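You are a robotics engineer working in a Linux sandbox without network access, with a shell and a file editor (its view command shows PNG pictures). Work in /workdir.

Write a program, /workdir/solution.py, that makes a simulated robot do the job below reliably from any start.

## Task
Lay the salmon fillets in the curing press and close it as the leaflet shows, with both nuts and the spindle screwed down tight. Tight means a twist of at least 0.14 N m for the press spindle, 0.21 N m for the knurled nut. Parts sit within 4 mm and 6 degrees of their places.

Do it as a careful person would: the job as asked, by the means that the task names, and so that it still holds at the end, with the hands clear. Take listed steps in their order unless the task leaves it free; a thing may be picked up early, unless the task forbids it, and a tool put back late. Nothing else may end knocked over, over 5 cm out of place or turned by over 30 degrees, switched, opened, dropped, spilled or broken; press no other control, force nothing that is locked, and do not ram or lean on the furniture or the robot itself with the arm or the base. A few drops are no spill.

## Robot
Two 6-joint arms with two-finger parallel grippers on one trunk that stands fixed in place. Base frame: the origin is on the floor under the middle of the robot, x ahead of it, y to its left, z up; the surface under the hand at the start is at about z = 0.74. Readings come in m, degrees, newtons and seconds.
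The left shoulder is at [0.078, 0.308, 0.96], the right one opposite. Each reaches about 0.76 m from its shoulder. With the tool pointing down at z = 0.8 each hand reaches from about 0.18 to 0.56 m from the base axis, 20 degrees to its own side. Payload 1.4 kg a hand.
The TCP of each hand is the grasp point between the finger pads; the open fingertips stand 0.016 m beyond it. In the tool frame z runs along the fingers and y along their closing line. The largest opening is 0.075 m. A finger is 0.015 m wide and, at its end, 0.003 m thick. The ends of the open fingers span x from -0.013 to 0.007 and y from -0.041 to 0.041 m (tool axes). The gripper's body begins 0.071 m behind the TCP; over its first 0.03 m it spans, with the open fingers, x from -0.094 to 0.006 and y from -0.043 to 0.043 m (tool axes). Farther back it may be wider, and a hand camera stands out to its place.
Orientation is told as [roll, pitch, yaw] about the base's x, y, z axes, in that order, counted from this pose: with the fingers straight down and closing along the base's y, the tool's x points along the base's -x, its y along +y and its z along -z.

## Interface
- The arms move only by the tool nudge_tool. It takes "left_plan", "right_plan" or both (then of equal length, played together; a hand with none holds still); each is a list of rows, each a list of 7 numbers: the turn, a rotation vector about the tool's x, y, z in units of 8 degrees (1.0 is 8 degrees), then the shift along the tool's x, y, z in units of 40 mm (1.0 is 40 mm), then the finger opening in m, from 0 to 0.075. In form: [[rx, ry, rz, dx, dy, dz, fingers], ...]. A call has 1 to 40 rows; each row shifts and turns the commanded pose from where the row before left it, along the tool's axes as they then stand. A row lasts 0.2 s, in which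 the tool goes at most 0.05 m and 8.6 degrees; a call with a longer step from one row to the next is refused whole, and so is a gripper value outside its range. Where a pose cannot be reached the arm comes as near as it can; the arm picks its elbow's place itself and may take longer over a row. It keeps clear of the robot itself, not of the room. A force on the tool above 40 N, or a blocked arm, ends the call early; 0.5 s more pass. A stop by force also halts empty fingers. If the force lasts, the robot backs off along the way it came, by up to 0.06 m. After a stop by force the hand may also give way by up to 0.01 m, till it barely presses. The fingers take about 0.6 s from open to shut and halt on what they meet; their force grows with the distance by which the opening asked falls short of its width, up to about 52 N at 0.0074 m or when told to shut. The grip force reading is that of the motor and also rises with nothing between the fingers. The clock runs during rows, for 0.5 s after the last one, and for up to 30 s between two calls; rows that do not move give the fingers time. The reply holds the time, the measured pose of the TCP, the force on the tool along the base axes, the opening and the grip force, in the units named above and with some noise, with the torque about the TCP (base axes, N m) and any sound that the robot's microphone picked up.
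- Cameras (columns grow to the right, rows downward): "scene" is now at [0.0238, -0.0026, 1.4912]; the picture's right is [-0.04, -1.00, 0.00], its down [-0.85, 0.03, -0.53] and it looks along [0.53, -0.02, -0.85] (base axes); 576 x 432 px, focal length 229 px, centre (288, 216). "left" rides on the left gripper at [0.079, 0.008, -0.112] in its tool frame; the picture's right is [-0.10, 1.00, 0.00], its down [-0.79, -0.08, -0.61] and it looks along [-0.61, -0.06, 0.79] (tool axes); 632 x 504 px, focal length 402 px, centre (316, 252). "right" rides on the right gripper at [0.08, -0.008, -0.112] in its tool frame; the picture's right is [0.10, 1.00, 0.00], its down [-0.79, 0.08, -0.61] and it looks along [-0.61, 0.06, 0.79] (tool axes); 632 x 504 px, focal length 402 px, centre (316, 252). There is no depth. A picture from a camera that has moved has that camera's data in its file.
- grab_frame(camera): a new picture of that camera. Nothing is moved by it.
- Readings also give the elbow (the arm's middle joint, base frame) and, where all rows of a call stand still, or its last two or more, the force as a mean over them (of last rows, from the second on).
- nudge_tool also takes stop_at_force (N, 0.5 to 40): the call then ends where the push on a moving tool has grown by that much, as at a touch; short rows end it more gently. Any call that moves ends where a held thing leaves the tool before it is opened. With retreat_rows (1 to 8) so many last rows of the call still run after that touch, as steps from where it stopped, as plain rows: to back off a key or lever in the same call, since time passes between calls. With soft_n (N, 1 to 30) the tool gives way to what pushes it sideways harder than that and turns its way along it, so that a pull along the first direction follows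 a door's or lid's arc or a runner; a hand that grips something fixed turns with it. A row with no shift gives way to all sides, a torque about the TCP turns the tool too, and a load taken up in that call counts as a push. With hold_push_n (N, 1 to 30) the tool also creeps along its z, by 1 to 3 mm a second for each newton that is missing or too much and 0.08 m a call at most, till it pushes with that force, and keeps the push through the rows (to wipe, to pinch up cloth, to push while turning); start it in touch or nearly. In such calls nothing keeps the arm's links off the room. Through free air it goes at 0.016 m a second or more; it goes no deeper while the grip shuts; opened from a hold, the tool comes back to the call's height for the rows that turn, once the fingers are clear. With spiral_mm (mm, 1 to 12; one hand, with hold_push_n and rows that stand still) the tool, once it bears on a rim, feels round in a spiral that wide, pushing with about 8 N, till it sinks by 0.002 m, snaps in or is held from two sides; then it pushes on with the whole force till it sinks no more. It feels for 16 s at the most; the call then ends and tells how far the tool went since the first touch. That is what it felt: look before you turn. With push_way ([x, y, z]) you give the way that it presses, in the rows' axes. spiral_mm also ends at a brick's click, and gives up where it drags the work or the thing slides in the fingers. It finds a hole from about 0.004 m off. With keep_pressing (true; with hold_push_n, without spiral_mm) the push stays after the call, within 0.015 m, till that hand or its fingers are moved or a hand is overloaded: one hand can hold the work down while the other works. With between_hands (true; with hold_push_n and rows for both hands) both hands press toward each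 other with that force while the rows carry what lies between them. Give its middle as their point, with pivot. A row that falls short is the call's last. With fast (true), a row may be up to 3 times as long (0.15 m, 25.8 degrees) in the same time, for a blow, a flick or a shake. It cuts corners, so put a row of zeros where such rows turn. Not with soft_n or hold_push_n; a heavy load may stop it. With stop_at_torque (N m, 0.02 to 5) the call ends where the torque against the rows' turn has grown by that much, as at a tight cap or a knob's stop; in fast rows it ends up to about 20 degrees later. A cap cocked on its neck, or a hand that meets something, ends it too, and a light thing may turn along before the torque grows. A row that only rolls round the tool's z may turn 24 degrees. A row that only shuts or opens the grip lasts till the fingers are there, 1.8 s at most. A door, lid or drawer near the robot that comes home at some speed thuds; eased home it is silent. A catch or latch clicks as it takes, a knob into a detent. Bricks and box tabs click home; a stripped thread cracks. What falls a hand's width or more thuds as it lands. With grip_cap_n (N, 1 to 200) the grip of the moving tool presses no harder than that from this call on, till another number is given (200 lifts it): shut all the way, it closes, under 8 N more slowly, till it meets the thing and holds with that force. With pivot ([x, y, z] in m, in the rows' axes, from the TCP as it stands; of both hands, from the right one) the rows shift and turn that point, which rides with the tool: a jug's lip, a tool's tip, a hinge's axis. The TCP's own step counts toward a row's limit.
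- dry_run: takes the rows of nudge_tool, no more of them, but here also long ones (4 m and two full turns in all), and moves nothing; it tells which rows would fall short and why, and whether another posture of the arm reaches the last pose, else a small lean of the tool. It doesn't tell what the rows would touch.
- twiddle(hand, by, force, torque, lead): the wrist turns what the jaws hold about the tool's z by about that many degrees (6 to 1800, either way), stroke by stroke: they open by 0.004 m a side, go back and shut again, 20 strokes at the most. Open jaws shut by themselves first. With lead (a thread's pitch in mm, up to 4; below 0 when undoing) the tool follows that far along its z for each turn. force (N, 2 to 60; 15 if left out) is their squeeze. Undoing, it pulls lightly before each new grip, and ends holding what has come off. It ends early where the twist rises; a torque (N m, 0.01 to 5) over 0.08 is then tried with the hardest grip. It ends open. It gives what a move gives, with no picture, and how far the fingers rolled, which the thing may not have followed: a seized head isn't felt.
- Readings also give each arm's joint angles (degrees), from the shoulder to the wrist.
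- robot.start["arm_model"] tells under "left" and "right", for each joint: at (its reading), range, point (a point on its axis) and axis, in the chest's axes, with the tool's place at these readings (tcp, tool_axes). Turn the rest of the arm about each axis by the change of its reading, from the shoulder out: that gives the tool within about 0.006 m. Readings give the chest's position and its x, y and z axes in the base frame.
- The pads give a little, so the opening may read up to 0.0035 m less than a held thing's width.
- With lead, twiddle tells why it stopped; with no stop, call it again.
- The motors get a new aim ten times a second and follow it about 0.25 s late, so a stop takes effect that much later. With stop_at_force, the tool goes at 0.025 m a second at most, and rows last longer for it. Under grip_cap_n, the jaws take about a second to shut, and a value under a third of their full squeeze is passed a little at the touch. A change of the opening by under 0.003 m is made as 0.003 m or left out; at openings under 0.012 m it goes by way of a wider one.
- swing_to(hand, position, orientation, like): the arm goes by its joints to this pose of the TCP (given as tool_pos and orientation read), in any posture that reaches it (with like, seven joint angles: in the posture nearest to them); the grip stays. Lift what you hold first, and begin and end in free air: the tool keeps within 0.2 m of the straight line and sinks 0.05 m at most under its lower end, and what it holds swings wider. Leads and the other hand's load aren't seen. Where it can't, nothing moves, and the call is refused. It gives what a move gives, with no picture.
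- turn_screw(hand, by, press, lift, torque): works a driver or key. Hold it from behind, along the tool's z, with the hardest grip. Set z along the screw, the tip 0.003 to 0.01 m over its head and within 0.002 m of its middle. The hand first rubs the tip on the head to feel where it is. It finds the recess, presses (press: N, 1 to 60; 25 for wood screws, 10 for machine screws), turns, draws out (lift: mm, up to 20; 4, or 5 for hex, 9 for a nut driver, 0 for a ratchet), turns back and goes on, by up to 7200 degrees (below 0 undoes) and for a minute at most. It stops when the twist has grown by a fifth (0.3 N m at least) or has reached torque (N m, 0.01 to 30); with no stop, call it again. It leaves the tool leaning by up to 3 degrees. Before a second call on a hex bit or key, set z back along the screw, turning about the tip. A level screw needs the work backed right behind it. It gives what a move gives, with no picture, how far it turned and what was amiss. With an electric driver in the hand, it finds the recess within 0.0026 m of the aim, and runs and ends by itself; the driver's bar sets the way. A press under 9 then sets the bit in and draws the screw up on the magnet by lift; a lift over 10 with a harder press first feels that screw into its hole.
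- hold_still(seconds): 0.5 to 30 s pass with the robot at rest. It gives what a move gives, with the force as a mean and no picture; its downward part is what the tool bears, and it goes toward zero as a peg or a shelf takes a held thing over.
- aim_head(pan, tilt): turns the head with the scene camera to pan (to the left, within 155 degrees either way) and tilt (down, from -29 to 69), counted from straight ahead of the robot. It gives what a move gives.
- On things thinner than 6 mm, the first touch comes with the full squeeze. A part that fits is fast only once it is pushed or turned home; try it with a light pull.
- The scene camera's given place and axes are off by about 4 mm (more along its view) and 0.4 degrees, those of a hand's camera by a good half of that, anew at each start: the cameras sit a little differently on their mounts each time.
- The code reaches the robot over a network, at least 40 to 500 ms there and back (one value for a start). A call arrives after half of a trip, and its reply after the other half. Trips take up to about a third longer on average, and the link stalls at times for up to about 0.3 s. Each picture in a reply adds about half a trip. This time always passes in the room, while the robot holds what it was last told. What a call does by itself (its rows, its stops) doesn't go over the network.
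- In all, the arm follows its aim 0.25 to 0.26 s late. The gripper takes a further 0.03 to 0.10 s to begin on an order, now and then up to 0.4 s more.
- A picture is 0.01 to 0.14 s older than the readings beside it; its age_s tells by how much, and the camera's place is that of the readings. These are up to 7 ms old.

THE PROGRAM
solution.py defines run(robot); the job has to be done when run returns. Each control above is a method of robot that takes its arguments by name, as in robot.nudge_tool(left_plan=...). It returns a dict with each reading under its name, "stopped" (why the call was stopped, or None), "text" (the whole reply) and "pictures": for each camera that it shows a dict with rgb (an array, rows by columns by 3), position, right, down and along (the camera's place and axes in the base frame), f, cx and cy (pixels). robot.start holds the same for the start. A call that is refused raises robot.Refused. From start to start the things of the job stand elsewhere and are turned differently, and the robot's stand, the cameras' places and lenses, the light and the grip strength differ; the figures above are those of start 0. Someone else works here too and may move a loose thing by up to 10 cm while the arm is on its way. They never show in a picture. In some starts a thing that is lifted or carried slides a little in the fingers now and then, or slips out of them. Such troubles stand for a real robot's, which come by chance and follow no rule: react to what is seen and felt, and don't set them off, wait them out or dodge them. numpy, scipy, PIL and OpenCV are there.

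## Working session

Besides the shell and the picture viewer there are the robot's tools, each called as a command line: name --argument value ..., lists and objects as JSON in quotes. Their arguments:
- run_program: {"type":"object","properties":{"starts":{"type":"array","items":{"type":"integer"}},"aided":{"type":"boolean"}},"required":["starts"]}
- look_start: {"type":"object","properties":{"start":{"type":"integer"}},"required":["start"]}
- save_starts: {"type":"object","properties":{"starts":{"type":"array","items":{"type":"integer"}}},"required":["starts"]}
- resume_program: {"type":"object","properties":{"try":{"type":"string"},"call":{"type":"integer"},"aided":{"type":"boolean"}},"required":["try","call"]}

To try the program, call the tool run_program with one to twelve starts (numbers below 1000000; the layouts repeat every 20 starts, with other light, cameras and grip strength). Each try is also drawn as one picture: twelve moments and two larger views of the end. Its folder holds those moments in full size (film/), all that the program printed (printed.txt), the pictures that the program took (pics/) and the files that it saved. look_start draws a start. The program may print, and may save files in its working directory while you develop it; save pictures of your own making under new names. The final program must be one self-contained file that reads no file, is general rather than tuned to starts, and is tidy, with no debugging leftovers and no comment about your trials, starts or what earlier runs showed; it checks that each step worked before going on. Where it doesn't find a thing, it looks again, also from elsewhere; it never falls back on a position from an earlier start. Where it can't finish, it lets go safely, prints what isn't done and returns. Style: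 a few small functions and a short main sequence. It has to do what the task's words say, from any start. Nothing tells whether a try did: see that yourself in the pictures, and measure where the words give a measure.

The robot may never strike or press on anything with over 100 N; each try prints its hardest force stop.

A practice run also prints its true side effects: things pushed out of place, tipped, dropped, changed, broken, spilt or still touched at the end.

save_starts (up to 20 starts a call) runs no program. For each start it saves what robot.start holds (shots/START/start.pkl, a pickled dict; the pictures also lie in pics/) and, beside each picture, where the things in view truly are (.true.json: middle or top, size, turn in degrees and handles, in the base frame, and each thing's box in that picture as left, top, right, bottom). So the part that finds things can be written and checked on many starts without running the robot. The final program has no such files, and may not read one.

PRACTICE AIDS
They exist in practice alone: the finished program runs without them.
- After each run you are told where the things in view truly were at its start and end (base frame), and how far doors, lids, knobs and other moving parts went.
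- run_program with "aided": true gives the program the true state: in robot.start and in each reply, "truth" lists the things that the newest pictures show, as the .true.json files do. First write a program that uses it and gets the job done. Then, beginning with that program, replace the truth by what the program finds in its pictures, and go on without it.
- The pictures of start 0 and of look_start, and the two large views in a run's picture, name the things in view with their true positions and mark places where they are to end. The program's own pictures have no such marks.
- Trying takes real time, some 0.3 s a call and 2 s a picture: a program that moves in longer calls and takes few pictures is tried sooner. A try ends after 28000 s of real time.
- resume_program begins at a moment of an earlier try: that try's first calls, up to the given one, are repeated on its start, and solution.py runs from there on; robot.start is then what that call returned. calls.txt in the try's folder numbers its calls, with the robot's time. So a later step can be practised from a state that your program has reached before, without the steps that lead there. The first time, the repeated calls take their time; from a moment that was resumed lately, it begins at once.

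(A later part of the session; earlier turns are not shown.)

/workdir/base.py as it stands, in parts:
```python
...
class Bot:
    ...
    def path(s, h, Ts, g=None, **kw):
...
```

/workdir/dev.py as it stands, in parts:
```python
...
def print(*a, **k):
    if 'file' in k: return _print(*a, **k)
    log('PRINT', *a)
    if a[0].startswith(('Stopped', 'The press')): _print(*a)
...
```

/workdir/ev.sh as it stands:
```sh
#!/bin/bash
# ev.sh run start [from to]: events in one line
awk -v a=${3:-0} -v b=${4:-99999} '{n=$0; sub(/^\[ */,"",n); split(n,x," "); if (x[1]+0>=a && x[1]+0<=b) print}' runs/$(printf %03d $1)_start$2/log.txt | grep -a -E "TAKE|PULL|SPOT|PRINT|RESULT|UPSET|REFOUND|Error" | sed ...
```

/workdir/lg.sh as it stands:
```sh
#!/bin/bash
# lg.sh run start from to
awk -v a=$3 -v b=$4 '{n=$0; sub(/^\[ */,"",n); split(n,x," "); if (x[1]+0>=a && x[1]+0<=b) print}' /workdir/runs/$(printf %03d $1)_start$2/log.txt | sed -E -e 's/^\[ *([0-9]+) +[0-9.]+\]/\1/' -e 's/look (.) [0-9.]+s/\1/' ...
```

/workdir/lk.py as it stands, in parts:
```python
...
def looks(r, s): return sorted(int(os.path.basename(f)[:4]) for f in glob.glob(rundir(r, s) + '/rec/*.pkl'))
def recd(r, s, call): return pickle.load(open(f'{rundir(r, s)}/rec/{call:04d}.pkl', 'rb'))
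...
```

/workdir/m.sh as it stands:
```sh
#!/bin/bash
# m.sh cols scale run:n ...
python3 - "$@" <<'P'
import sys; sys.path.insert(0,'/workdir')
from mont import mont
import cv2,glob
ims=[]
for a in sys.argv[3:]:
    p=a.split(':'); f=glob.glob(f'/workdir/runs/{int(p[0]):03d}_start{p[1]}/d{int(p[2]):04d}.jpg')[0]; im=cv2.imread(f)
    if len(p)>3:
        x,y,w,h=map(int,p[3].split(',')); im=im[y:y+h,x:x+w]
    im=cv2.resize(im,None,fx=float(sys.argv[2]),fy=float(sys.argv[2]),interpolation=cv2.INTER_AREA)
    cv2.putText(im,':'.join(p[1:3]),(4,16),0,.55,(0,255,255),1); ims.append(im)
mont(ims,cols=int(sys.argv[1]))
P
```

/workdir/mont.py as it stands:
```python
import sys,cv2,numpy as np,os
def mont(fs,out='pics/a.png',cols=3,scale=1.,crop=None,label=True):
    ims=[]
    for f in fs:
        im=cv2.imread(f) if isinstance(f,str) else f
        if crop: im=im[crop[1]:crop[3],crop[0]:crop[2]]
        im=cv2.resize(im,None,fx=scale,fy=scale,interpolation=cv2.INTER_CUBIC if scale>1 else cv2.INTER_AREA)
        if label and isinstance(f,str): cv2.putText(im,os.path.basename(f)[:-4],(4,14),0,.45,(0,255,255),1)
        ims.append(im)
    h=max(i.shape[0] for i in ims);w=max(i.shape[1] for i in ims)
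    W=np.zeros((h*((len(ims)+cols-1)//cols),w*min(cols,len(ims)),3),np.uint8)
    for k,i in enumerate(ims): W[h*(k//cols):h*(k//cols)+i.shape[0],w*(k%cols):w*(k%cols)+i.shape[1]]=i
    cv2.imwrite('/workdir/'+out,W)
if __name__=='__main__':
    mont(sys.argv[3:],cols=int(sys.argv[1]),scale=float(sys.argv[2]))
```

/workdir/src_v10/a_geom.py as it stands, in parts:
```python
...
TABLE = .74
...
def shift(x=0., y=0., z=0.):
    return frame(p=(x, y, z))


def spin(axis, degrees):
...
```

```bash
cd /workdir && python3 audit.py 33 104 plate cap| cut -c1-1500; grep -a "BASE MOVED" runs/033_start104/log.txt | cut -c1-90 | head -20; echo; python3 audit.py 33 111 sachet | cut -c1-600; python3 audit.py 33 103 sachet plate | cut -c1-1200
```

```text
484 plat0 [-1  2] y0 t0 z92; 489 plat0 [0 1] y0 t0 z85; 523 cap0 [0 1] y17 t4 z99; 526 cap0 [0 2] y17 t3 z98; 531 cap0 [0 2] y17 t0 z98; 545 plat0 [ 1 -1] y2 t0 z85; 545 cap0 [ 1 -1] y19 t0 z98; 562 plat0 [ 1 -5] y5 t0 z85; 562 cap0 [ 1 -5] y22 t0 z98; 572 plat0 [ 1 -6] y5 t0 z85; 572 cap0 [ 1 -5] y23 t0 z98; 575 plat0 [ 1 -6] y6 t0 z85; 575 cap0 [ 1 -6] y23 t0 z98; 589 plat0 [ 1 -4] y5 t0 z85; 589 cap0 [ 1 -4] y22 t0 z98; 593 plat0 [  1 -12] y1 t4 z88; 658 plat0 [  1 -13] y1 t4 z88; 728 plat0 [  1 -14] y1 t4 z88; 730 plat0 [  0 -12] y2 t0 z85; 730 cap0 [  0 -12] y19 t0 z98; 903 plat0 [  1 -12] y2 t0 z85; 903 cap0 [  0 -13] y19 t0 z98; 911 plat0 [  1 -13] y2 t0 z85; 972 plat0 [  0 -13] y2 t0 z85; 1072 plat0 [  0 -14] y2 t0 z85; 1108 plat0 [  0 -13] y2 t0 z85; 1108 cap0 [  0 -12] y19 t0 z98; 1223 cap0 [  0 -13] y19 t0 z98; 1224 cap0 [  0 -12] y19 t0 z98; 1228 plat0 [  0 -14] y2 t0 z85; 1228 cap0 [  0 -13] y19 t0 z98; 
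[1104 2063.5]    BASE MOVED nudge_tool (0.487, 0.037, 0.822, -91.0)
[1225 2332.9]    BASE MOVED nudge_tool (0.488, 0.037, 0.822, -91.0)
[1265 2423.5]    BASE MOVED nudge_tool (0.487, 0.037, 0.822, -91.0)
[1266 2424.6]    BASE MOVED nudge_tool (0.488, 0.037, 0.822, -91.0)

124 sach0 [ 2 -1] y0 t1 z69; 130 sach0 [-4  3] y0 t1 z50; 134 sach0 [ 0 -1] y0 t0 z50; 137 sach0 [ 1 -1] y0 t1 z48; 142 sach0 [ 1 -2] y0 t0 z45; 192 sach0 [ 3 -2] y1 t0 z45; 197 sach0 [ 4 -1] y1 t0 z45; 260 sach0 [ 2 -1] y0 t0 z45; 284 sach0 [ 4 -3] y-1 t1 z78; 288 sach0 [ 2 -2] y0 t9 z74; 294 sach0 [ 2 -4] y-1 t8 z50; 299 sach0 [ 1 -6] y0 t0 z45; 315 sach0 [ 2 -6] y1 t0 z45; 323 sach0 [ 3 -6] y1 t0 z45; 760 sach0 [ 3 -5] y1 t0 z45; 767 sach0 [ 4 -6] y1 t0 z45; 1051 sach0 [ 3 -6] y1 t0 z45; 1061 sach0 [ 2 -6] y0 t0 z45; 
133 sach0 [5 1] y0 t2 z73; 138 sach0 [3 0] y0 t2 z73; 142 sach0 [ 0 -1] y0 t1 z56; 146 sach0 [-1  0] y0 t1 z50; 151 sach0 [1 3] y0 t0 z45; 194 sach0 [4 2] y0 t0 z45; 214 sach0 [4 3] y0 t0 z45; 294 sach0 [6 6] y-1 t0 z45; 380 sach0 [6 5] y-1 t0 z45; 502 plat0 [ 1 -2] y0 t0 z89; 507 plat0 [-1  1] y0 t0 z85; 562 plat0 [-1  4] y-1 t0 z85; 565 sach0 [6 6] y-1 t0 z45; 565 plat0 [0 3] y0 t0 z85; 818 sach0 [6 5] y-1 t0 z45; 818 plat0 [0 3] y-1 t0 z85; 842 sach0 [6 6] y0 t0 z45; 842 plat0 [0 4] y0 t0 z85; 849 sach0 [6 6] y-1 t0 z45; 849 plat0 [-1  4] y-1 t0 z85; 857 sach0 [6 6] y0 t0 z45; 857 plat0 [0 4] y0 t0 z85; 865 sach0 [6 6] y-1 t0 z45; 865 plat0 [-1  4] y0 t0 z85; 874 plat0 [-1  4] y-1 t0 z85; 881 sach0 [6 5] y-1 t0 z45; 881 plat0 [0 3] y0 t0 z85; 891 sach0 [6 6] y0 t0 z45; 891 plat0 [-1  4] y0 t0 z85; 898 sach0 [6 6] y-1 t0 z45; 898 plat0 [-1  4] y-1 t0 z85; 907 sach0 [6 5] y0 t0 z45; 907 plat0 [0 4] y0 t0 z85; 922 sach0 [6 5] y-1 t0 z45; 922 plat0 [-2  3] y0 t0 z85; 945 sach0 [7 5] y-1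 t0 z45; 945 plat0 [-1  4] y-1 t0 z85; 952 sach0 [6 5] y-1 t0 z45; 952 plat0 [-2  4] y-1 t0 z85; 
```

```bash
cd /workdir && ./ev.sh 33 104 | cut -c1-1500; ./ev.sh 33 103 | cut -c1-900; ./ev.sh 33 111 | cut -c1-900;  ./ev.sh 33 2 | cut -c1-1500
```

```text
36 dis l w2 l0 t-0; 77 rac l w32 l0 t30; 137 sac l w22 l0 t10; 172 sac r w22 l0 t20; 212 fil r w48 l1 t30; 256 fil r w48 l0 t30; 297 cuc r w41 l0 t30; 332 lem r w42 l0 t20; 369 lem r w42 l13 t30; 416 cuc r w41 l0 t10; 454 pla r w28 l0 t20; 496 cap r w37 l1 t45; 539 ! has moved; 541 bea l w38 l0 t54; 545 ! has moved; 549 PULL bea; 552 ! has moved; 556 bea l w38 l0 t45; 559 ! has moved; 562 PULL bea; 565 ! has moved; 569 bea l w38 l0 t45; 572 ! has moved; 575 PULL bea; 579 ! has moved x2; 585 bea l w38 l0 t45; 589 ! has moved; 593 PULL bea; 608 ! has moved; 610 bea r w38 l0 t38; 699 col l w28 l0 t30; 785 ! collar does not go on; > 0 2s; 799 ! collar has moved; 801 col r w28 l0 t20; 844 col l w28 l0 t45; 882 nut r w30 l0 t20; 934 nut l w30 l0 t10; 1171 spi rR w12 l75 t50; > 74 2s; 1194 spi r w47 l74 t10; 1401 PRINT The packed and screwed down.
35 dis l w2 l0 t10; 83 rac l w3 l0 t45; 119 sac r w22 l0 t30; 157 fil l w48 l0 t45; 199 fil l w48 l0 t50; 242 PULL fil; 256 fil r w48 l0 t45; 303 cuc r w41 l0 t38; 352 lem r w42 l0 t38; 388 lem r w42 l1 t30; 431 cuc r w41 l0 t20; 473 pla r w28 l0 t30; 515 PULL cap; 533 cap r w37 l0 t45; 578 PULL bea; 592 bea l w38 l0 t30; 654 col l w28 l0 t38; 705 col l w28 l1 t38; 745 nut r w30 l0 t30; 793 nut l w30 l0 t20; 1075 spi rR w15 l75 t30; > 74 2s; 1097 ! has moved; 1099 spi l w47 l73 t10; 1278 PRINT The packed and screwed down.
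36 dis l w2 l0 t20; 73 rac l w3 l0 t45; 108 sac r w22 l0 t-0; 150 fil r w48 l1 t20; 161 ! right arm was stopped: stopped in row 5 (right hand): the held thing left the tool; the commanded pose is now the measured one; 168 fil r w48 l0 t45; 209 fil rR w48 l1 t-0; > 0 2s; 229 fil l w48 l0 t45; 268 sac r w22 l9 t10; 297 ! right arm was stopped: stopped in row 4 (right hand): the held thing left the tool; the commanded pose is now the measured one; 307 fil r w48 l2 t38; 355 cuc r w41 l1 t30; 393 lem r w42 l1 t10; 429 lem r w42 l0 t-0; 475 cuc r w41 l19 t-0; 514 pla r w28 l0 t10; 547 cap r w37 l0 t38; 594 bea r w38 l0 t38; 648 col l w28 l0 t45; 694 col l w28 l0 t20; 735 nut r w30 l0 t10; 788 nut l w30 l0 t30; 1074 spi rR w47 l74 t20; 1078 ! is not where it was; 1083 spi r w47 l73 t10; 1236 PRINT The packed and screwed down.
34 ! has moved; 36 RESULT ok spindl 1 tilt 0/0; 36 NO UPSET; 40 RESULT ok nut 0 ; 40 nut lR w30 l0 t45; > 90 1s; 67 UPSET nut ; 67 nut lR w30 l179 t45; > 180 10s; 90 UPSET nut ; 93 RESULT ok cap 0 tilt 0/0; 93 cap rR w37 l0 t45; > 90 1s; 113 UPSET cap tilt 90/90; 113 cap lR w37 l90 t50; > 180 6s; 136 UPSET cap tilt 180/180; 138 RESULT upsets done [True, True, True]; 141 dis l w2 l0 t20; 187 rac l w3 l0 t45; 262 sac r w22 l0 t10; 302 fil r w48 l1 t20; 337 fil l w48 l0 t45; 383 fil r w48 l0 t50; 411 ! is not in the hand as it should be; 422 fil r w48 l0 t45; 465 cuc r w41 l0 t20; 513 lem r w42 l1 t10; 522 ! right arm has no clear way; > 0 4s; 535 lem r w42 l0 t20; 537 ! lemon slice is not where it was; 541 lem r w42 l0 t20; 576 lem r w42 l0 t10; 618 cuc r w41 l0 t10; 655 pla r w28 l0 t10; 691 ! has moved; 693 cap lR w37 l179 t45; > 90 1s; 716 cap r w37 l93 t45; 761 PULL bea; 775 bea r w38 l0 t20; 834 col l w28 l0 t45; 862 ! collar has shifted in the hand; >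 0 10s; 875 col r w28 l0 t10; 918 col l w28 l0 t20; 981 nut r w30 l0 t10; 1037 nut rR w30 l179 t45; > 90 3s; 1061 nut r w30 l90 t0; 1312 spi r w47 l1 t20; 1481 PRINT The packed and screwed down.
```

```bash
cd /workdir && ./lg.sh 33 104 532 612 | cut -c1-150; ./m.sh 3 0.36 33:104:539 33:104:541 33:104:545 33:104:549 33:104:552 33:104:559
```

```text
532 view r cap dist 0.22 az -141 el 22 3s
534 r w75.0 cap 0.78 err[-0 -0 -1] tilt 1/0 off [0.3 -0.9 0.5] turn -0.1 lean 0.7 | low: lemon0.5 fillet0.2 fillet0.2
534 SEATED cap [0.3 -0.9 0.5] turn -0.1 lean 0.7
535 SNAP 5 thrust cap
535 SEATED cap [0.3 -0.9 0.5] turn -0.1 lean 0.7
537 view l beam dist 0.28 az 155 el 52 2s
539 l w74.8 beam 0.65 err[9 1 -0] tilt 0/0
539 PRINT press beam: the press beam has moved
539 view l beam dist 0.28 az 153 el 49 2s
541 l w74.8 beam 0.91 err[3 -2 -0] tilt 0/0
541 TAKE beam [601.8 43.4 740 ] left cost 4.2 w38 lean 0 tilt 54 swing 0 open 60 at [50 -0 11]
545 l w58.8 beam 0.87 err[26 8 -0] tilt 0/0 | low: plate0.4 cap0.4 base0.2 block0.4 dish0.5 lemon0.5 spindl0.3 leafle0.1 rack0.0 fillet0.1
545 PRINT press beam: the press beam has moved
545 view l beam dist 0.28 az 121 el 42 2s
549 l w74.8 beam 0.99 err[21 5 -0] tilt 0/0 | low: plate0.3 rack0.2 cap0.3 base0.5 dish0.2 fillet0.2 leafle0.0
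549 PULL beam [618.9 49.8 740 ] right catch [619.3 -70.4 777 ] q [20.6 68.3 48.9 29.2 81.2 -15.7] legs [0 -150] [-129.9 -75 ] z 20 4s
552 r w0.0 beam 0.90 err[1 -1 -0] tilt 0/0
552 PRINT press beam: the press beam has moved
552 view r beam dist 0.28 az -142 el 44 2s
556 r w74.5 beam 0.91 err[1 -0 -0] tilt 0/0
556 TAKE beam [599 44.8 740 ] left cost 4.5 w38 lean 0 tilt 45 swing 0 open 45 at [75 -0 11]
559 l w43.8 beam 0.81 err[27 6 -0] tilt 0/0 | low: plate0.5 block0.4 rack0.5 base0.1 leafle0.0 fillet0.1
559 PRINT press beam: the press beam has moved
559 view l beam dist 0.28 az 121 el 42 2s
562 l w74.8 beam 0.97 err[23 3 -0] tilt 0/0 | low: plate0.2 base0.3 cap0.3 rack0.3 dish0.1 fillet0.0 leafle0.0
562 PULL beam [621.6 48.5 740 ] right catch [622 -71.7 777 ] q [20.4 68.9 47.6 29.8 81.2 -15.7] legs [0 -150] [-129.9 -75 ] z 20 4s
565 r w0.0 beam 0.83 err[0 -1 -0] tilt 0/0
565 PRINT press beam: the press beam has moved
565 view r beam dist 0.28 az -142 el 44 2s
569 r w74.8 beam 0.94 err[1 -0 -0] tilt 0/0
569 TAKE beam [598.9 45 740 ] left cost 4.5 w38 lean 0 tilt 45 swing 0 open 45 at [75 -0 11]
572 l w43.7 beam 0.65 err[6 -6 -0] tilt 0/0 | low: plate0.4
572 PRINT press beam: the press beam has moved
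572 view l beam dist 0.28 az 120 el 42 2s
575 l w74.8 beam 0.96 err[8 0 -0] tilt 0/0
575 PULL beam [615 45.2 740 ] right catch [611 -75.3 776.1] q [22.1 57.4 76.4 1.5 90.8 -1.9] legs [0 -150] [-129.9 -75 ] z 20 4s
579 r w0.0 beam 0.73 err[-1 -1 -0] tilt 0/0
579 PRINT press beam: the press beam has moved
579 view r beam dist 0.28 az 180 el 48 2s
583 r w75.0 beam 0.87 err[1 2 -0] tilt 0/0 | low: rack0.5
583 PRINT press beam: the press beam has moved
583 view r beam dist 0.28 az -180 el 48 2s
585 r w75.0 beam 0.98 err[1 1 -0] tilt 0/0
585 TAKE beam [599.2 44.2 740 ] left cost 5.1 w38 lean 0 tilt 45 swing 0 open 51 at [75 -0 11]
589 l w49.8 beam 0.87 err[3 -5 -0] tilt 0/0 | low: rack0.3 leafle0.5
589 PRINT press beam: the press beam has moved
589 view l beam dist 0.28 az 120 el 42 2s
593 l w74.8 beam 0.97 err[0 -2 -0] tilt 0/0 | low: plate0.2 rack0.5
593 PULL beam [609.2 45.1 740 ] right catch [605.1 -74.3 777 ] q [22.4 62.6 60.3 22.4 90.7 -1.9] legs [0 -150] [-129.9 -75 ] z 20 4s
597 r w0.0 beam 0.87 err[-5 -5 -0] tilt 0/0 | low: plate0.3
599 trim [-11.7 -1.4 -8.2]12.8 -> [-1.1 0.8 -1.1]1.5 2 calls
601 r w0.0 beam 0.94 err[-3 0 -0] tilt 0/0 | low: plate0.4
602 trim [-1.7 1.5 -2.3]2.5 -> [-0.7 0.5 0.1]0.9 1 calls
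606 view r beam dist 0.28 az -130 el 22 2s
608 r w74.8 beam 0.96 err[1 1 0] tilt 0/0 | low: spindl0.2
608 PRINT press beam: the press beam has moved
608 view r beam dist 0.28 az -132 el 22 2s
610 r w74.8 beam 0.97 err[1 -0 0] tilt 0/0 | low: spindl0.4 fillet0.2
610 TAKE beam [540.5 -189.9 740.2] right cost 1.6 w38 lean 0 tilt 38 swing 0 open 51 at [-25 0 11]
612 r w50.8 beam 0.98 err[1 0 0] tilt 0/0 | low: cucumb0.1
```

View /workdir/pics/a.png

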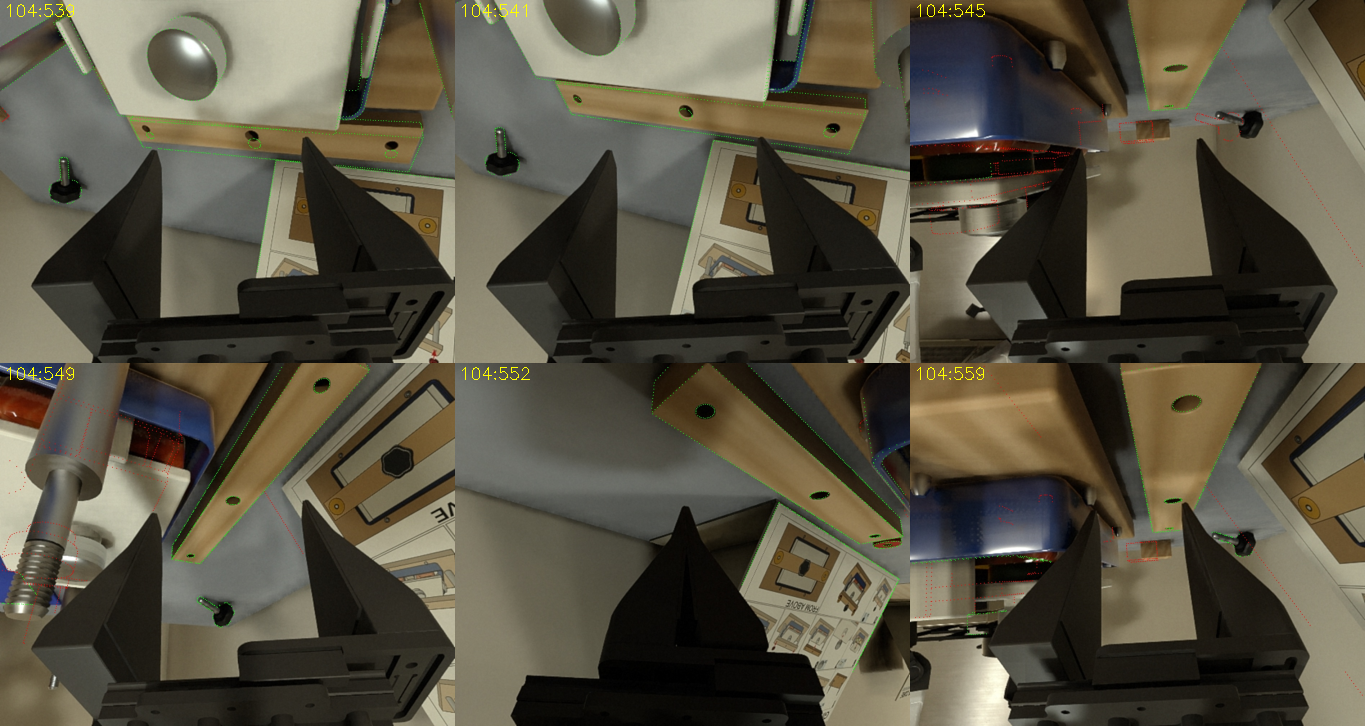

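```bash
cd /workdir && cat src/d_world.py
```

```text
# ---------------------------------------------------------------- finding and following the parts

# Mean and spread of log(R/G), log(B/G) and log(G), counted from the table's grey.
COLOURS = {
    'table': ((0, -.01, -.1), (.03, .05, .3)), 'wood': ((.19, -.34, 0), (.05, .09, .35)),
    'blue': ((-.27, .6, -.5), (.15, .25, .5)), 'white': ((.015, -.07, .38), (.04, .05, .16)),
    'salmon': ((.7, -.78, -.35), (.2, .22, .4)), 'yellow': ((.1, -.8, .25), (.06, .25, .22)),
    'green': ((-.14, -.63, .2), (.09, .2, .45)), 'linen': ((.06, -.16, .15), (.04, .05, .17)),
    'red': ((.95, -.1, -.8), (.3, .2, .5)), 'black': ((0, -.05, -1.4), (.1, .12, .45)),
    'brass': ((.3, -1.05, -.35), (.12, .3, .45)), 'steel': ((.05, -.11, -.35), (.04, .07, .3))}
# For outlines that are easily mistaken: shares of their colour, and the factors on the fit that go with these.
CREDITS = {SPINDLE: ((.25, .6), (.4, 1)), FILLET: ((.02, .1), (.4, 1))}
SLOPES = np.array([(s * np.cos(a), s * np.sin(a)) for s in np.arange(0, .45, .03) for a in np.arange(24) * np.pi / 12])


def slides(thing, share):
    """How a thing that fits badly may have moved: by a step along itself, give or take some mm and degrees."""
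    likely = {(0, 3, 6): True, (0, 7, 18): thing.held or thing.kind in (BASE, SPINDLE), (0, 20, 8): thing.kind is BEAM,
              (0, 10, 40): thing.held and share < .5, (0, 25, 40): thing.kind is BASE and share < .45}
    loose_beam = thing.kind is BEAM and (thing.held or not thing.carrier)
    likely.update({(end * step, 5, 2): loose_beam for step in np.arange(.014, .08, .014) for end in ENDS})
    return [slide for slide in likely if likely[slide]]


class World:
    """The parts as far as they are known, and a grid of places on the table."""

    def __init__(self):
        self.belief, self.things, self.rim = Belief(), [], None
        self.grid = np.array([(x, y, TABLE) for x in np.arange(.2, .92, .004) for y in np.arange(-.7, .7, .004)])

    def of(self, kind):
        return [thing for thing in self.things if thing.kind is kind]

    def add(self, kind):
        thing = Thing(kind)
        self.belief.add(thing, np.ones(6))
        return thing

    def forget(self, thing):
        self.things = [other for other in self.things if other is not thing]

    def find_table(self, view):
        """Cuts the grid down to the table's top."""
        grey = view.sample(self.tint(view, 'table'), view.project(self.grid)) > .5
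        grey = cv2.erode(grey.reshape(len(np.unique(self.grid[:, 0])), -1).astype(np.uint8), np.ones((3, 3)))
        _, labels, stats, _ = cv2.connectedComponentsWithStats(grey)
        large = 1 + np.flatnonzero(stats[1:, cv2.CC_STAT_AREA] > .1 * stats[1:, cv2.CC_STAT_AREA].max())
        box = cv2.boxPoints(cv2.minAreaRect(cv2.findNonZero(np.isin(labels, large).astype(np.uint8))))
        self.grid = self.grid[cv2.fillConvexPoly(0 * grey, box.round().astype(np.int32), 1).ravel() > 0]
        self.rim = cv2.convexHull(np.float32(self.grid[:, :2]))

    def ground(self, points, without=None):
        """The height of whatever lies topmost at these places."""
        z = np.full(len(points), TABLE)
        for thing in self.things:
            if thing is not without and not thing.held and thing.kind.bears and lean(thing.pose) < 5:
                local = apply(inv(thing.pose), points)
                for x, y, a, b, _, _, top in thing.kind.solids[thing.kind.solids[:, 2:4].min(1) > .015]:
                    inside = (abs(local[:, 0] - x) < a) & (abs(local[:, 1] - y) < b)
                    z[inside] = np.maximum(z[inside], thing.pose[2, 3] + top)
        return z

    def rested(self, thing, T):
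        """The pose that the thing takes when it is let down at T, and whether the ground there is uneven."""
        if thing.kind.radius > .08:
            return T, False
        if lean(rest := thing.kind.rest_like(T)):
            middle, rest = [UP * thing.kind.body[5:].mean()], spin('z', bearing(T) - bearing(rest)) @ rest
            return shift(*(apply(T, middle) - apply(rest, middle))[0, :2], *self.ground(apply(T, middle), thing)) @ rest, False
        foot = apply(level(T, 0), skin_of(thing.kind.body * [1, 1, 1, 1, 1, 0, 0], .003))
        ground = self.ground(foot, thing)
        heights = (ground - SLOPES @ (foot - T[:3, 3])[:, :2].T).max(1)
        best = np.argmin(heights + .002 * norm(SLOPES, axis=1))
        tipped = twist([0, 0, 0, SLOPES[best, 1], -SLOPES[best, 0], 0])
        return shift(T[0, 3], T[1, 3], heights[best]) @ tipped @ spin('z', heading(T[:3, 0])), np.ptp(ground) > .003

    def lay(self, thing, T, mm, degrees):
        """Takes the thing to be lying at about T."""
        pose, uneven = self.rested(thing, T)
        z, tilt = (1.5, 6) if uneven else (1, 2) if lean(T) > 45 else (.5 if pose[2, 3] > TABLE + .002 else .2, .25)
        self.hand_over(thing, None, pose, spread((mm, mm, z), (tilt, tilt, degrees)))
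        if thing.kind is SPINDLE:
            self.belief.cov[thing.at[5], thing.at[5]] = .1

    def hand_over(self, thing, carrier, pose, sigma):
        """The thing is now at this pose, give or take sigma along the room's axes, and moves with the carrier."""
        thing.place, thing.carrier = inv(carrier.pose) @ pose if carrier else pose, carrier
        self.belief.reset(thing, sigma, pose[:3, :3].T)

    def attach(self, thing, arm, site):
        """The thing is now between the fingers, which draw the site to their middle and mostly square it up."""
        held = inv(arm.tool) @ thing.pose @ site
        turn = np.r_[0, 0, 0, np.cross(held[:3, 1], [0, 1, 0])]
        middle = shift(held[0, 3], 0, held[2, 3])
        self.hand_over(thing, arm, arm.tool @ middle @ twist(turn) @ frame(held[:3, :3]) @ inv(site), spread(.5, .6))
        self.unsettle(thing, 1 + 15 * norm(turn), 5 if thing.kind is SPINDLE else 1.5)
        askew = .6 * adjoint(inv(thing.place) @ middle) @ turn
        self.belief.cov[np.ix_(thing.at, thing.at)] += np.outer(askew, askew)
        self.belief.widen(thing, spread(0, (0, 0, 15 * (thing.kind is SPINDLE))))

    def unrest(self, thing, mm, degrees):
        """The covariance of a slide and turn: about the pads if the thing is held, else on its ground."""
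        if thing.held:
            A, rock = adjoint(inv(thing.place) @ shift(z=.008)), .8 if thing.kind is SPINDLE else .25
            sigma = spread((mm, mm / 4, mm), np.array([rock, 1, rock]) * degrees)
        else:
            A = adjoint(frame(thing.pose[:3, :3].T, UP * thing.kind.body[5:].mean() * sideways(thing.pose)))
            tip = .4 * (thing.kind in SITES and apply(thing.pose, thing.kind.skin)[:, 2].min() > TABLE + .002)
            sigma = spread((mm, mm, mm * tip), np.array([tip, tip, 1]) * degrees / max(1, thing.kind.radius / .06))
        return A @ np.diag(sigma ** 2) @ A.T

    def unsettle(self, thing, mm, degrees):
        self.belief.cov[np.ix_(thing.at, thing.at)] += self.unrest(thing, mm, degrees)

    def coupling(self, observer, thing):
        """How the thing's pose, counted from a camera's bearer or from another thing, depends on the state."""
        H = np.zeros((6, len(self.belief.cov)))
        A = adjoint(inv(thing.pose))
        H[:, thing.at] = np.eye(6)
        H[:, observer.at] -= A @ observer.sensitivity()
        if thing.carrier:
            H[:, thing.carrier.at] += A @ thing.carrier.sensitivity()
        return H

    def tint(self, view, colour):
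        """Each pixel's likelihood of having that colour."""
        if view.tints is None:
            shade = np.log(cv2.GaussianBlur(view.rgb, (0, 0), .5).astype(np.float32) + 8)
            shade = shade @ np.float32([[1, 0, 0], [-1, -1, 1], [0, 1, 0]])
            bare = self.grid[::23][(abs(self.grid[::23, :2] - [.56, 0]) < [.24, .45]).all(1)]
            bare = bare[view.visible(bare, self.things)]
            if view.owner.white is None or len(bare) > 250:
                view.owner.white = np.median(view.sample(shade, view.project(bare)), 0)
            odds = {name: (1 + (((shade - view.owner.white - np.float32(mean)) / np.float32(sd)) ** 2).sum(2) / 6) ** -5
                    for name, (mean, sd) in COLOURS.items()}
            total = sum(odds.values()) + .003
            view.tints = {name: p / total for name, p in odds.items()}
        return sum(view.tints[name] for name in colour.split())

    def credit(self, view, thing):
        """A factor on the thing's fit, by how much of its colour the picture has where it should show."""
        points = apply(thing.pose, thing.kind.core)
        points = points[view.visible(points, [other for other in self.things if other is not thing])]
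        if thing.kind not in CREDITS or len(points) < 15:
            return 1
        return np.interp(view.sample(self.tint(view, thing.kind.colour), view.project(points)).mean(), *CREDITS[thing.kind])

    def clashes(self, thing):
        """Whether the thing, as it is believed to lie, would be well inside others."""
        skin = apply(thing.pose, thing.kind.skin)
        depths = [other.kind.distance(apply(inv(other.pose), skin)) for other in self.things
                  if other is not thing and other.kind not in (LEAFLET, BLOCK)]
        return (np.min(depths or [0], 0) < -.003).mean() > .1

    def match(self, view, thing, outline, doubt=0):
        """Fits the thing's outline in the view. Gives how well it fits and the update called for,
        which is no surer than the model is true, least of all along the line of sight."""
        H, C = self.coupling(view.owner, thing), inv(view.owner.camera) @ thing.pose
        fit = view.fit(*outline, C, H @ self.belief.cov @ H.T + np.diag(spread(.1, .05) ** 2) + doubt)
        ray = np.r_[inv(C)[:3, 3] / norm(C[:3, 3]), 0, 0, 0]
        floor = (thing.kind.rough / 1500) ** 2 * (np.diag(np.repeat([1, thing.kind.radius ** -2], 3)) + 36 * np.outer(ray, ray))
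        weight = inv(np.eye(6) / view.trust(thing, len(outline[0])) + fit.info @ floor)
        return fit.share, (H, weight @ fit.info, weight @ fit.evidence)

    def measure(self, view, thing, least=.55):
        """Updates the belief from the thing's outline. Gives how well that fits, or None if it is hidden.
        The thing, or the camera, is taken to have slid only where that fits clearly better."""
        outline, place = view.outline(thing, self.things), thing.place
        count, moved, slid = len(outline[0]), place, (0, 0)
        if count < 10:
            return None
        share, update = self.match(view, thing, outline)
        needed = max(share + .03 + thing.kind.rough / 8 + 1 / count ** .5, .62)
        for along, *slide in slides(thing, share):
            thing.place = place @ shift(along)
            if needed < .95 and len((outline := view.outline(thing, self.things))[0]) > max(40, .7 * count):
                if (other := self.match(view, thing, outline, self.unrest(thing, *slide)))[0] > needed:
                    (share, update), moved, slid, needed = other, thing.place, slide, other[0] + .05
        thing.place = moved
        share *= self.credit(view, thing)
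        if share > least:
            self.unsettle(thing, *slid)
            if slid[0] and not thing.held:
                view.owner.shake(3)
            self.belief.fuse(*update)
        return share

    def review(self, view):
        """Measures the things in view, the plainest first. Gives how well each fits."""
        counts = {thing: len(view.outline(thing, self.things)[0]) / thing.kind.rough ** .5 for thing in self.things}
        shares = {thing: self.measure(view, thing) for thing in sorted(counts, key=counts.get)[::-1] if counts[thing]}
        return {thing: share for thing, share in shares.items() if share is not None}

    def places(self, view, thing, near):
        """Poses at which the picture has the thing's colour and not round it, best first."""
        kind = thing.kind
        grid = self.grid if near is None else self.grid[norm(self.grid[:, :2] - near[:2], axis=1) < .14]
        grid = np.c_[grid[:, :2], self.ground(grid, thing)][::1 + 2 * (kind.radius > .08)]
        tint = view.blank(self.tint(view, kind.colour), [
            t for t in self.things if t is not thing and (t.kind.colour in kind.colour or t.kind is LEAFLET)])
        x, y, a, b, r, z0, z1 = kind.body
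        z, gap = (z0 + z1) / 2, .005 + .4 * (z1 - z0)
        ring = skin_of((x, y, a + gap, b + gap, r + gap, z, z), a / 3)
        ring = np.unique(ring[kind.distance(ring) > .9 * gap], axis=0)
        found, stances = [], kind.stances(thing.fallen)
        for T in stances:
            def seen(spots, points):
                return view.sample(tint, view.project(spots[:, None] + apply(T, points))).mean(1)
            spots = grid[seen(grid, kind.core[:6]) > .15]
            score = seen(spots, kind.core) - seen(spots, ring)
            for _ in range(1 + 6 // len(stances)):
                if score.max(initial=0) > .12:
                    spot = spots[score.argmax()]
                    found.append((score.max(), shift(*spot) @ T))
                    score[norm(spots - spot, axis=1) < .012] = 0
        found.sort(key=lambda item: -item[0])
        return [item for item in found if item[0] > .5 * found[0][0]][:60 if kind is SPINDLE or thing.fallen and kind.tumbles else 7]

    def find(self, view, thing, near=None, least=0):
        """Searches the picture for a good fit of the thing, anywhere or near a place."""
        before, trials = (thing.place, self.belief.cov.copy()), []
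        least = max(least, .4 if isinstance(view.owner, Head) else .68)
        for score, T in self.places(view, thing, near):
            self.lay(thing, T, 4, 5)
            outline = view.outline(thing, self.things)
            share, update = self.match(view, thing, outline) if len(outline[0]) >= 10 else (0, None)
            if share > least and score + 1.5 * share > 1.2 and not (thing.kind is SPINDLE and self.clashes(thing)):
                trials.append(((score + 1.5 * share - 1) * len(outline[0]) ** .5, T, update))
        if not trials:
            thing.place, self.belief.cov = before
            return False
        _, T, update = max(trials, key=lambda trial: trial[0])
        self.lay(thing, T, 30, 10)
        self.belief.fuse(*update)
        self.unsettle(thing, 700 * norm(T[:3, 3] - view.owner.camera[:3, 3]) / view.f, 2)
        self.things += [thing] * (thing not in self.things)
        return True
```

```bash
cd /workdir && cat > t77.py <<'E'
from lk import *
np.set_printoptions(precision=1,suppress=True,linewidth=200)
r,s,a=int(sys.argv[1]),int(sys.argv[2]),int(sys.argv[3]); lo,hi=int(sys.argv[4]),int(sys.argv[5]); step=int(sys.argv[6]) if len(sys.argv)>6 else 1
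L=[c for c in looks(r,s) if lo<=c<=hi and recd(r,s,c)['arm']==('left','right')[a]]
for c in L[::step]:
    R=recd(r,s,c); A=R['post']['arms'][a]; e=A['error']; b=R['post']['things'][0][0]
    print(c,A['q'].round().astype(int),np.degrees(e[:10]),(e[10:13]*1000).round(),np.degrees(e[13:16]),(e[16:19]*1000).round(),'b',(b[:2,3]*1000).round(),f"{R['shares'].get(0,-1):.2f}")
E
python3 t77.py 33 104 0 0 530 9 | sed 's/  */ /g;s/\[ /[/g'; python3 t77.py 33 104 0 500 600 | sed 's/  */ /g;s/\[ /[/g'; grep -a -A1 -E "^(542|543|544|546|547|548|558) " runs/033_start104/calls_full.txt | grep -a -o -E "left_force[^|]*"
```

```text
11 [31 21 71 72 90 2] [-0.2 -0.1 0.2 8.3 -0.9 1.5 -0. 0. 0.1 -0. ] [32. 2. -7.] [-0.1 0. 0.2] [0. 0. -0.] b [485. 39.] 0.90
52 [43 46 74 51 90 -50] [-0.6 -0.8 1.5 7.3 -1.3 1.2 0. -0.1 0.3 0.8] [28. 3. -4.] [0.5 0.1 0.4] [-2. -8. 0.] b [485. 42.] 0.84
86 [-6 37 90 39 121 81] [-0.6 -0.8 1. 7.4 -1.2 1.1 0. 0. 0.1 1. ] [28. 1. -4.] [0.4 0. 0.5] [3. 7. -2.] b [485. 41.] -1.00
120 [35 53 56 44 65 -52] [-0.4 -0.8 1. 7.3 -1.1 1.4 0.1 0.1 -0. 0.6] [27. 2. -3.] [0.4 0.1 0.3] [-5. -20. 2.] b [485. 41.] 0.81
155 [32 53 61 48 97 31] [-0.6 -0.7 0.8 7.3 -1. 1.3 0. 0.1 0.3 0.8] [27. 1. -4.] [0.3 -0. 0.4] [16. -4. -5.] b [485. 40.] 0.82
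235 [7 2 119 27 51 -57] [-0.7 -0.5 0.6 7.4 -1.1 1.2 0. 0.1 0.1 0.8] [26. 0. -4.] [0.3 -0.1 0.5] [-1. 1. -0.] b [484. 41.] 0.93
316 [-1 -5 122 30 52 6] [-0.7 -0.4 0.5 7.5 -1.1 1.2 0. 0.1 0.1 0.9] [26. 0. -4.] [0.3 -0.1 0.5] [-1. -0. -0.] b [485. 40.] 0.94
399 [-5 -10 128 33 49 -63] [-0.7 -0.4 0.5 7.5 -1.1 1.2 0. 0.1 0. 0.9] [26. -0. -4.] [0.3 -0.1 0.5] [-1. -0. 0.] b [484. 40.] 0.91
485 [3 -10 118 40 51 3] [-0.7 -0.4 0.5 7.4 -1.1 1.2 0. 0.1 0. 0.9] [26. -0. -4.] [0.2 -0.1 0.5] [-1. -0. 0.] b [485. 40.] 0.93
516 [3 -4 117 36 51 -57] [-0.7 -0.4 0.6 7.4 -1.1 1.2 0. 0.1 0. 0.9] [26. -0. -4.] [0.2 -0.1 0.5] [-1. 0. -0.] b [484. 40.] 0.96
520 [3 -4 117 36 51 -57] [-0.7 -0.4 0.6 7.4 -1.1 1.2 0. 0.1 0. 0.9] [26. -0. -4.] [0.2 -0.1 0.5] [-1. 0. -0.] b [484. 40.] 0.96
524 [3 -4 117 36 51 -57] [-0.7 -0.4 0.6 7.4 -1.1 1.2 0. 0.1 0. 0.9] [26. -0. -4.] [0.2 -0.1 0.5] [-1. 0. -0.] b [484. 41.] 0.95
527 [3 -4 117 36 51 -57] [-0.7 -0.4 0.6 7.4 -1.1 1.2 0. 0.1 0. 0.9] [26. -0. -4.] [0.2 -0.1 0.5] [-1. 0. -0.] b [484. 41.] 0.94
531 [3 -4 117 36 51 -57] [-0.7 -0.4 0.6 7.4 -1.1 1.2 0. 0.1 0. 0.9] [26. -0. -4.] [0.2 -0.1 0.5] [-1. 0. -0.] b [484. 41.] 0.94
539 [21 51 54 49 77 20] [-0.7 -0.4 0.5 7.5 -1.1 1.2 0. 0.1 0. 0.9] [26. -0. -4.] [0.2 -0.1 0.5] [21. -7. -3.] b [484. 41.] 0.98
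541 [17 54 52 46 74 19] [-0.7 -0.4 0.5 7.5 -1.1 1.2 0. 0.1 0. 0.9] [26. -0. -4.] [0.2 -0.2 0.5] [22. -6. -5.] b [484. 41.] 0.87
545 [13 65 50 39 36 -70] [-0.7 -0.3 0.5 7.5 -1.1 1.2 0. 0.1 0. 0.9] [26. -0. -4.] [0.2 -0.2 0.5] [-3. -1. -3.] b [484. 41.] 0.19
549 [19 49 62 41 76 -39] [-0.7 -0.3 0.5 7.5 -1.1 1.2 0. 0. 0. 0.8] [26. -0. -4.] [0.2 -0.2 0.5] [-1. -1. -1.] b [484. 41.] 0.51
559 [11 66 49 46 47 -76] [-0.7 -0.3 0.5 7.5 -1.1 1.2 0. 0. -0. 0.8] [26. -0. -4.] [0.2 -0.2 0.5] [-4. -1. 1.] b [484. 41.] 0.07
562 [19 49 62 42 75 -39] [-0.7 -0.3 0.6 7.5 -1.1 1.2 0. 0. -0. 0.8] [26. -0. -4.] [0.2 -0.2 0.5] [-2. 0. 1.] b [484. 41.] 0.26
572 [11 64 54 42 47 -76] [-0.7 -0.3 0.5 7.5 -1. 1.3 0. 0.1 -0. 0.8] [26. -0. -4.] [0.2 -0.2 0.5] [-3. -15. 1.] b [491. 45.] 0.88
575 [19 49 60 44 75 -40] [-0.6 -0.3 0.5 7.6 -1. 1.3 0. 0. -0. 0.8] [26. 0. -4.] [0.2 -0.2 0.5] [2. -8. 1.] b [493. 45.] 0.69
589 [10 64 53 45 52 -77] [-0.6 -0.3 0.4 7.6 -1. 1.3 0. 0.1 -0.1 0.8] [26. 1. -4.] [0.2 -0.2 0.4] [-1. -10. 0.] b [495. 49.] 0.66
593 [19 45 66 38 70 -38] [-0.6 -0.3 0.4 7.6 -1. 1.3 0. 0.1 0. 0.8] [26. 1. -4.] [0.2 -0.2 0.4] [3. -3. 2.] b [495. 45.] 0.71
left_force: [-8.6, 2.7, -1.3] 
left_force: [-6.2, 0.7, -1.2] 
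left_force: [-0.8, 0.8, 6.3] 
left_force: [9.5, -1.1, 0.9] 
left_force: [7.9, -2.1, 1.0] 
left_force: [-5.2, 1.5, 0.5] 
left_force: [-8.2, 0.5, 1.1] 
```

```bash
cd /workdir && cat > t78.py <<'E'
"""collects measured tool poses (relative to the base) per arm"""
from lk import *
from multiprocessing import Pool
def job(x):
    r,s=x; out={0:[],1:[]}; b0=None; cell=_CELL
    for c in looks(r,s):
        R=recd(r,s,c); b=[t for t in R['truth'] or [] if t['name']=='press base']
        if b:
            key=np.r_[b[0]['centre'][:2],b[0]['yaw']/1000]
            if b0 is None: b0=key
            if abs(key-b0).max()>.0015: break
        if R['shares'].get(0,0)<.75: continue
        a=int(R['arm']=='right'); A=R['post']['arms'][a]; arm=cell.arms[a]; arm.error=A['error']; arm.q=A['q']
        E=R['post']['things'][0][0]; B=shift(b0[0],b0[1],TABLE)@spin('z',b0[2]*1000)
        if B[:3,0]@E[:3,0]<0: B=B@spin('z',180)
        out[a].append((c,A['q'],B@inv(E)@arm.tool,A['load'] is not None,A['error'].copy()))
    return (r,s),out
from lk import _CELL
J=[(r,int(d.split('start')[1])) for r in (26,30,33) for d in glob.glob(f'runs/{r:03d}_start*') if os.path.isdir(d+'/rec')]
D=dict(Pool(2).map(job,J)); pickle.dump(D,open('poses.pkl','wb'))
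for k in sorted(D):
    print(k,*[f"| n{len(v)} p{np.degrees(v[-1][4][3]):.1f} y{np.degrees(v[-1][4][4]):.1f} sh{(v[-1][4][10:13]*1000).round().astype(int)} rest{np.percentile([norm(x[4][16:19])*1000 for x in v],[90,100]).round().astype(int)}" for v in D[k].values()])
E
python3 t78.py | sed 's/  */ /g;s/\[ /[/g'
```

```text
(26, 4) | n117 p8.7 y-1.3 sh[26 -3 -8] rest[4 18] | n144 p-0.9 y-0.8 sh[-4 -8 3] rest[2 3]
(26, 6) | n121 p2.1 y-1.8 sh[3 -5 -1] rest[2 3] | n160 p-1.9 y1.2 sh[-12 -5 0] rest[2 2]
(26, 7) | n129 p0.1 y2.3 sh[1 -6 1] rest[2 3] | n123 p-0.8 y1.8 sh[7 -5 3] rest[2 3]
(26, 8) | n104 p0.6 y2.2 sh[0 -7 0] rest[2 2] | n128 p0.7 y1.2 sh[1 -4 1] rest[2 3]
(26, 10) | n112 p1.5 y-1.8 sh[5 -1 -2] rest[1 5] | n167 p1.4 y0.0 sh[4 -1 0] rest[2 2]
(26, 11) | n40 p-4.0 y-1.6 sh[-10 0 3] rest[2 6] | n48 p3.4 y-1.2 sh[23 -6 -1] rest[2 4]
(26, 12) | n87 p2.7 y1.5 sh[9 -3 -2] rest[2 6] | n77 p-0.4 y0.9 sh[-1 -4 1] rest[2 2]
(26, 13) | n132 p-1.4 y-0.7 sh[-12 -1 2] rest[1 2] | n144 p1.0 y0.5 sh[-6 -4 -1] rest[2 2]
(26, 14) | n45 p0.7 y-0.1 sh[4 -5 0] rest[2 5] | n48 p-0.0 y0.5 sh[1 -5 1] rest[2 3]
(26, 15) | n141 p-1.0 y-2.3 sh[-4 2 2] rest[1 2] | n116 p0.2 y-0.2 sh[2 -6 1] rest[2 3]
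(26, 16) | n13 p1.6 y-0.7 sh[4 5 -1] rest[1 1] | n13 p2.3 y-1.9 sh[10 0 -1] rest[1 1]
(26, 17) | n84 p-5.8 y0.8 sh[-23 -11 6] rest[2 3] | n82 p1.6 y-0.2 sh[12 -6 -1] rest[2 5]
(30, 5) | n142 p0.0 y0.8 sh[1 1 -1] rest[1 2] | n99 p-0.5 y-0.0 sh[2 -9 1] rest[1 2]
(30, 6) | n99 p2.0 y-1.8 sh[1 -6 -1] rest[1 2] | n122 p-1.9 y1.2 sh[-12 -6 1] rest[2 2]
(30, 7) | n118 p-0.1 y2.3 sh[-7 -6 2] rest[1 2] | n121 p-0.9 y1.8 sh[-3 -5 3] rest[2 2]
(30, 10) | n115 p1.6 y-1.6 sh[5 1 -2] rest[2 5] | n141 p1.3 y0.0 sh[2 1 0] rest[2 2]
(30, 11) | n116 p-4.0 y-1.5 sh[-10 -1 4] rest[2 4] | n145 p3.5 y-1.2 sh[22 -8 -1] rest[2 3]
(30, 12) | n102 p2.9 y1.5 sh[3 -2 -2] rest[1 2] | n129 p-0.3 y0.9 sh[-6 -3 0] rest[2 5]
(30, 13) | n110 p-1.1 y-0.6 sh[-8 -3 0] rest[1 1] | n91 p0.9 y0.5 sh[-5 -4 0] rest[2 2]
(30, 14) | n149 p0.9 y-0.0 sh[6 -5 0] rest[2 3] | n148 p0.2 y0.6 sh[2 -6 0] rest[2 3]
(30, 16) | n86 p1.7 y-0.7 sh[3 4 -1] rest[1 3] | n137 p2.7 y-1.9 sh[7 -1 -3] rest[2 3]
(30, 17) | n106 p-5.8 y0.7 sh[-23 -11 6] rest[2 7] | n152 p1.6 y-0.2 sh[11 -5 -1] rest[1 2]
(30, 18) | n117 p3.0 y2.4 sh[12 -7 -2] rest[2 5] | n133 p-1.0 y-0.5 sh[2 -9 2] rest[1 2]
(30, 19) | n100 p0.5 y-1.6 sh[-4 -13 1] rest[1 2] | n130 p3.9 y1.1 sh[6 -11 -3] rest[2 3]
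(33, 0) | n128 p-0.1 y1.8 sh[-6 -9 0] rest[2 3] | n123 p1.2 y-0.9 sh[4 -4 0] rest[2 2]
(33, 1) | n120 p2.9 y1.2 sh[13 -4 0] rest[1 5] | n154 p-2.0 y-0.4 sh[-6 -4 4] rest[2 2]
(33, 2) | n129 p-4.7 y1.4 sh[-14 -4 3] rest[6 21] | n151 p-2.5 y-0.6 sh[3 -11 1] rest[2 4]
(33, 9) | n112 p2.6 y0.4 sh[11 -1 -1] rest[1 8] | n137 p-0.7 y0.7 sh[-4 0 1] rest[1 3]
(33, 103) | n111 p-2.6 y-0.2 sh[-7 -1 3] rest[2 6] | n130 p-5.0 y1.1 sh[-13 -6 2] rest[4 11]
(33, 104) | n158 p8.3 y-1.1 sh[25 2 -5] rest[14 25] | n177 p-0.7 y-0.8 sh[-3 -3 2] rest[3 5]
(33, 106) | n149 p1.9 y-1.9 sh[8 2 -1] rest[2 4] | n172 p-1.8 y1.2 sh[-6 2 1] rest[2 3]
(33, 108) | n121 p0.7 y2.2 sh[9 -4 0] rest[1 3] | n136 p0.6 y1.1 sh[6 -1 1] rest[2 3]
(33, 111) | n124 p-3.9 y-1.3 sh[-13 1 2] rest[2 5] | n142 p3.4 y-1.4 sh[15 -5 -1] rest[2 10]
(33, 113) | n121 p-1.4 y-0.6 sh[-4 3 2] rest[1 3] | n141 p1.1 y0.6 sh[3 1 -1] rest[2 4]
(33, 115) | n141 p-1.0 y-2.2 sh[-6 0 1] rest[1 2] | n129 p0.5 y-0.2 sh[4 -7 1] rest[2 3]
(33, 118) | n99 p2.7 y2.2 sh[7 4 -1] rest[1 10] | n136 p-1.0 y-0.3 sh[-6 4 2] rest[2 3]
```

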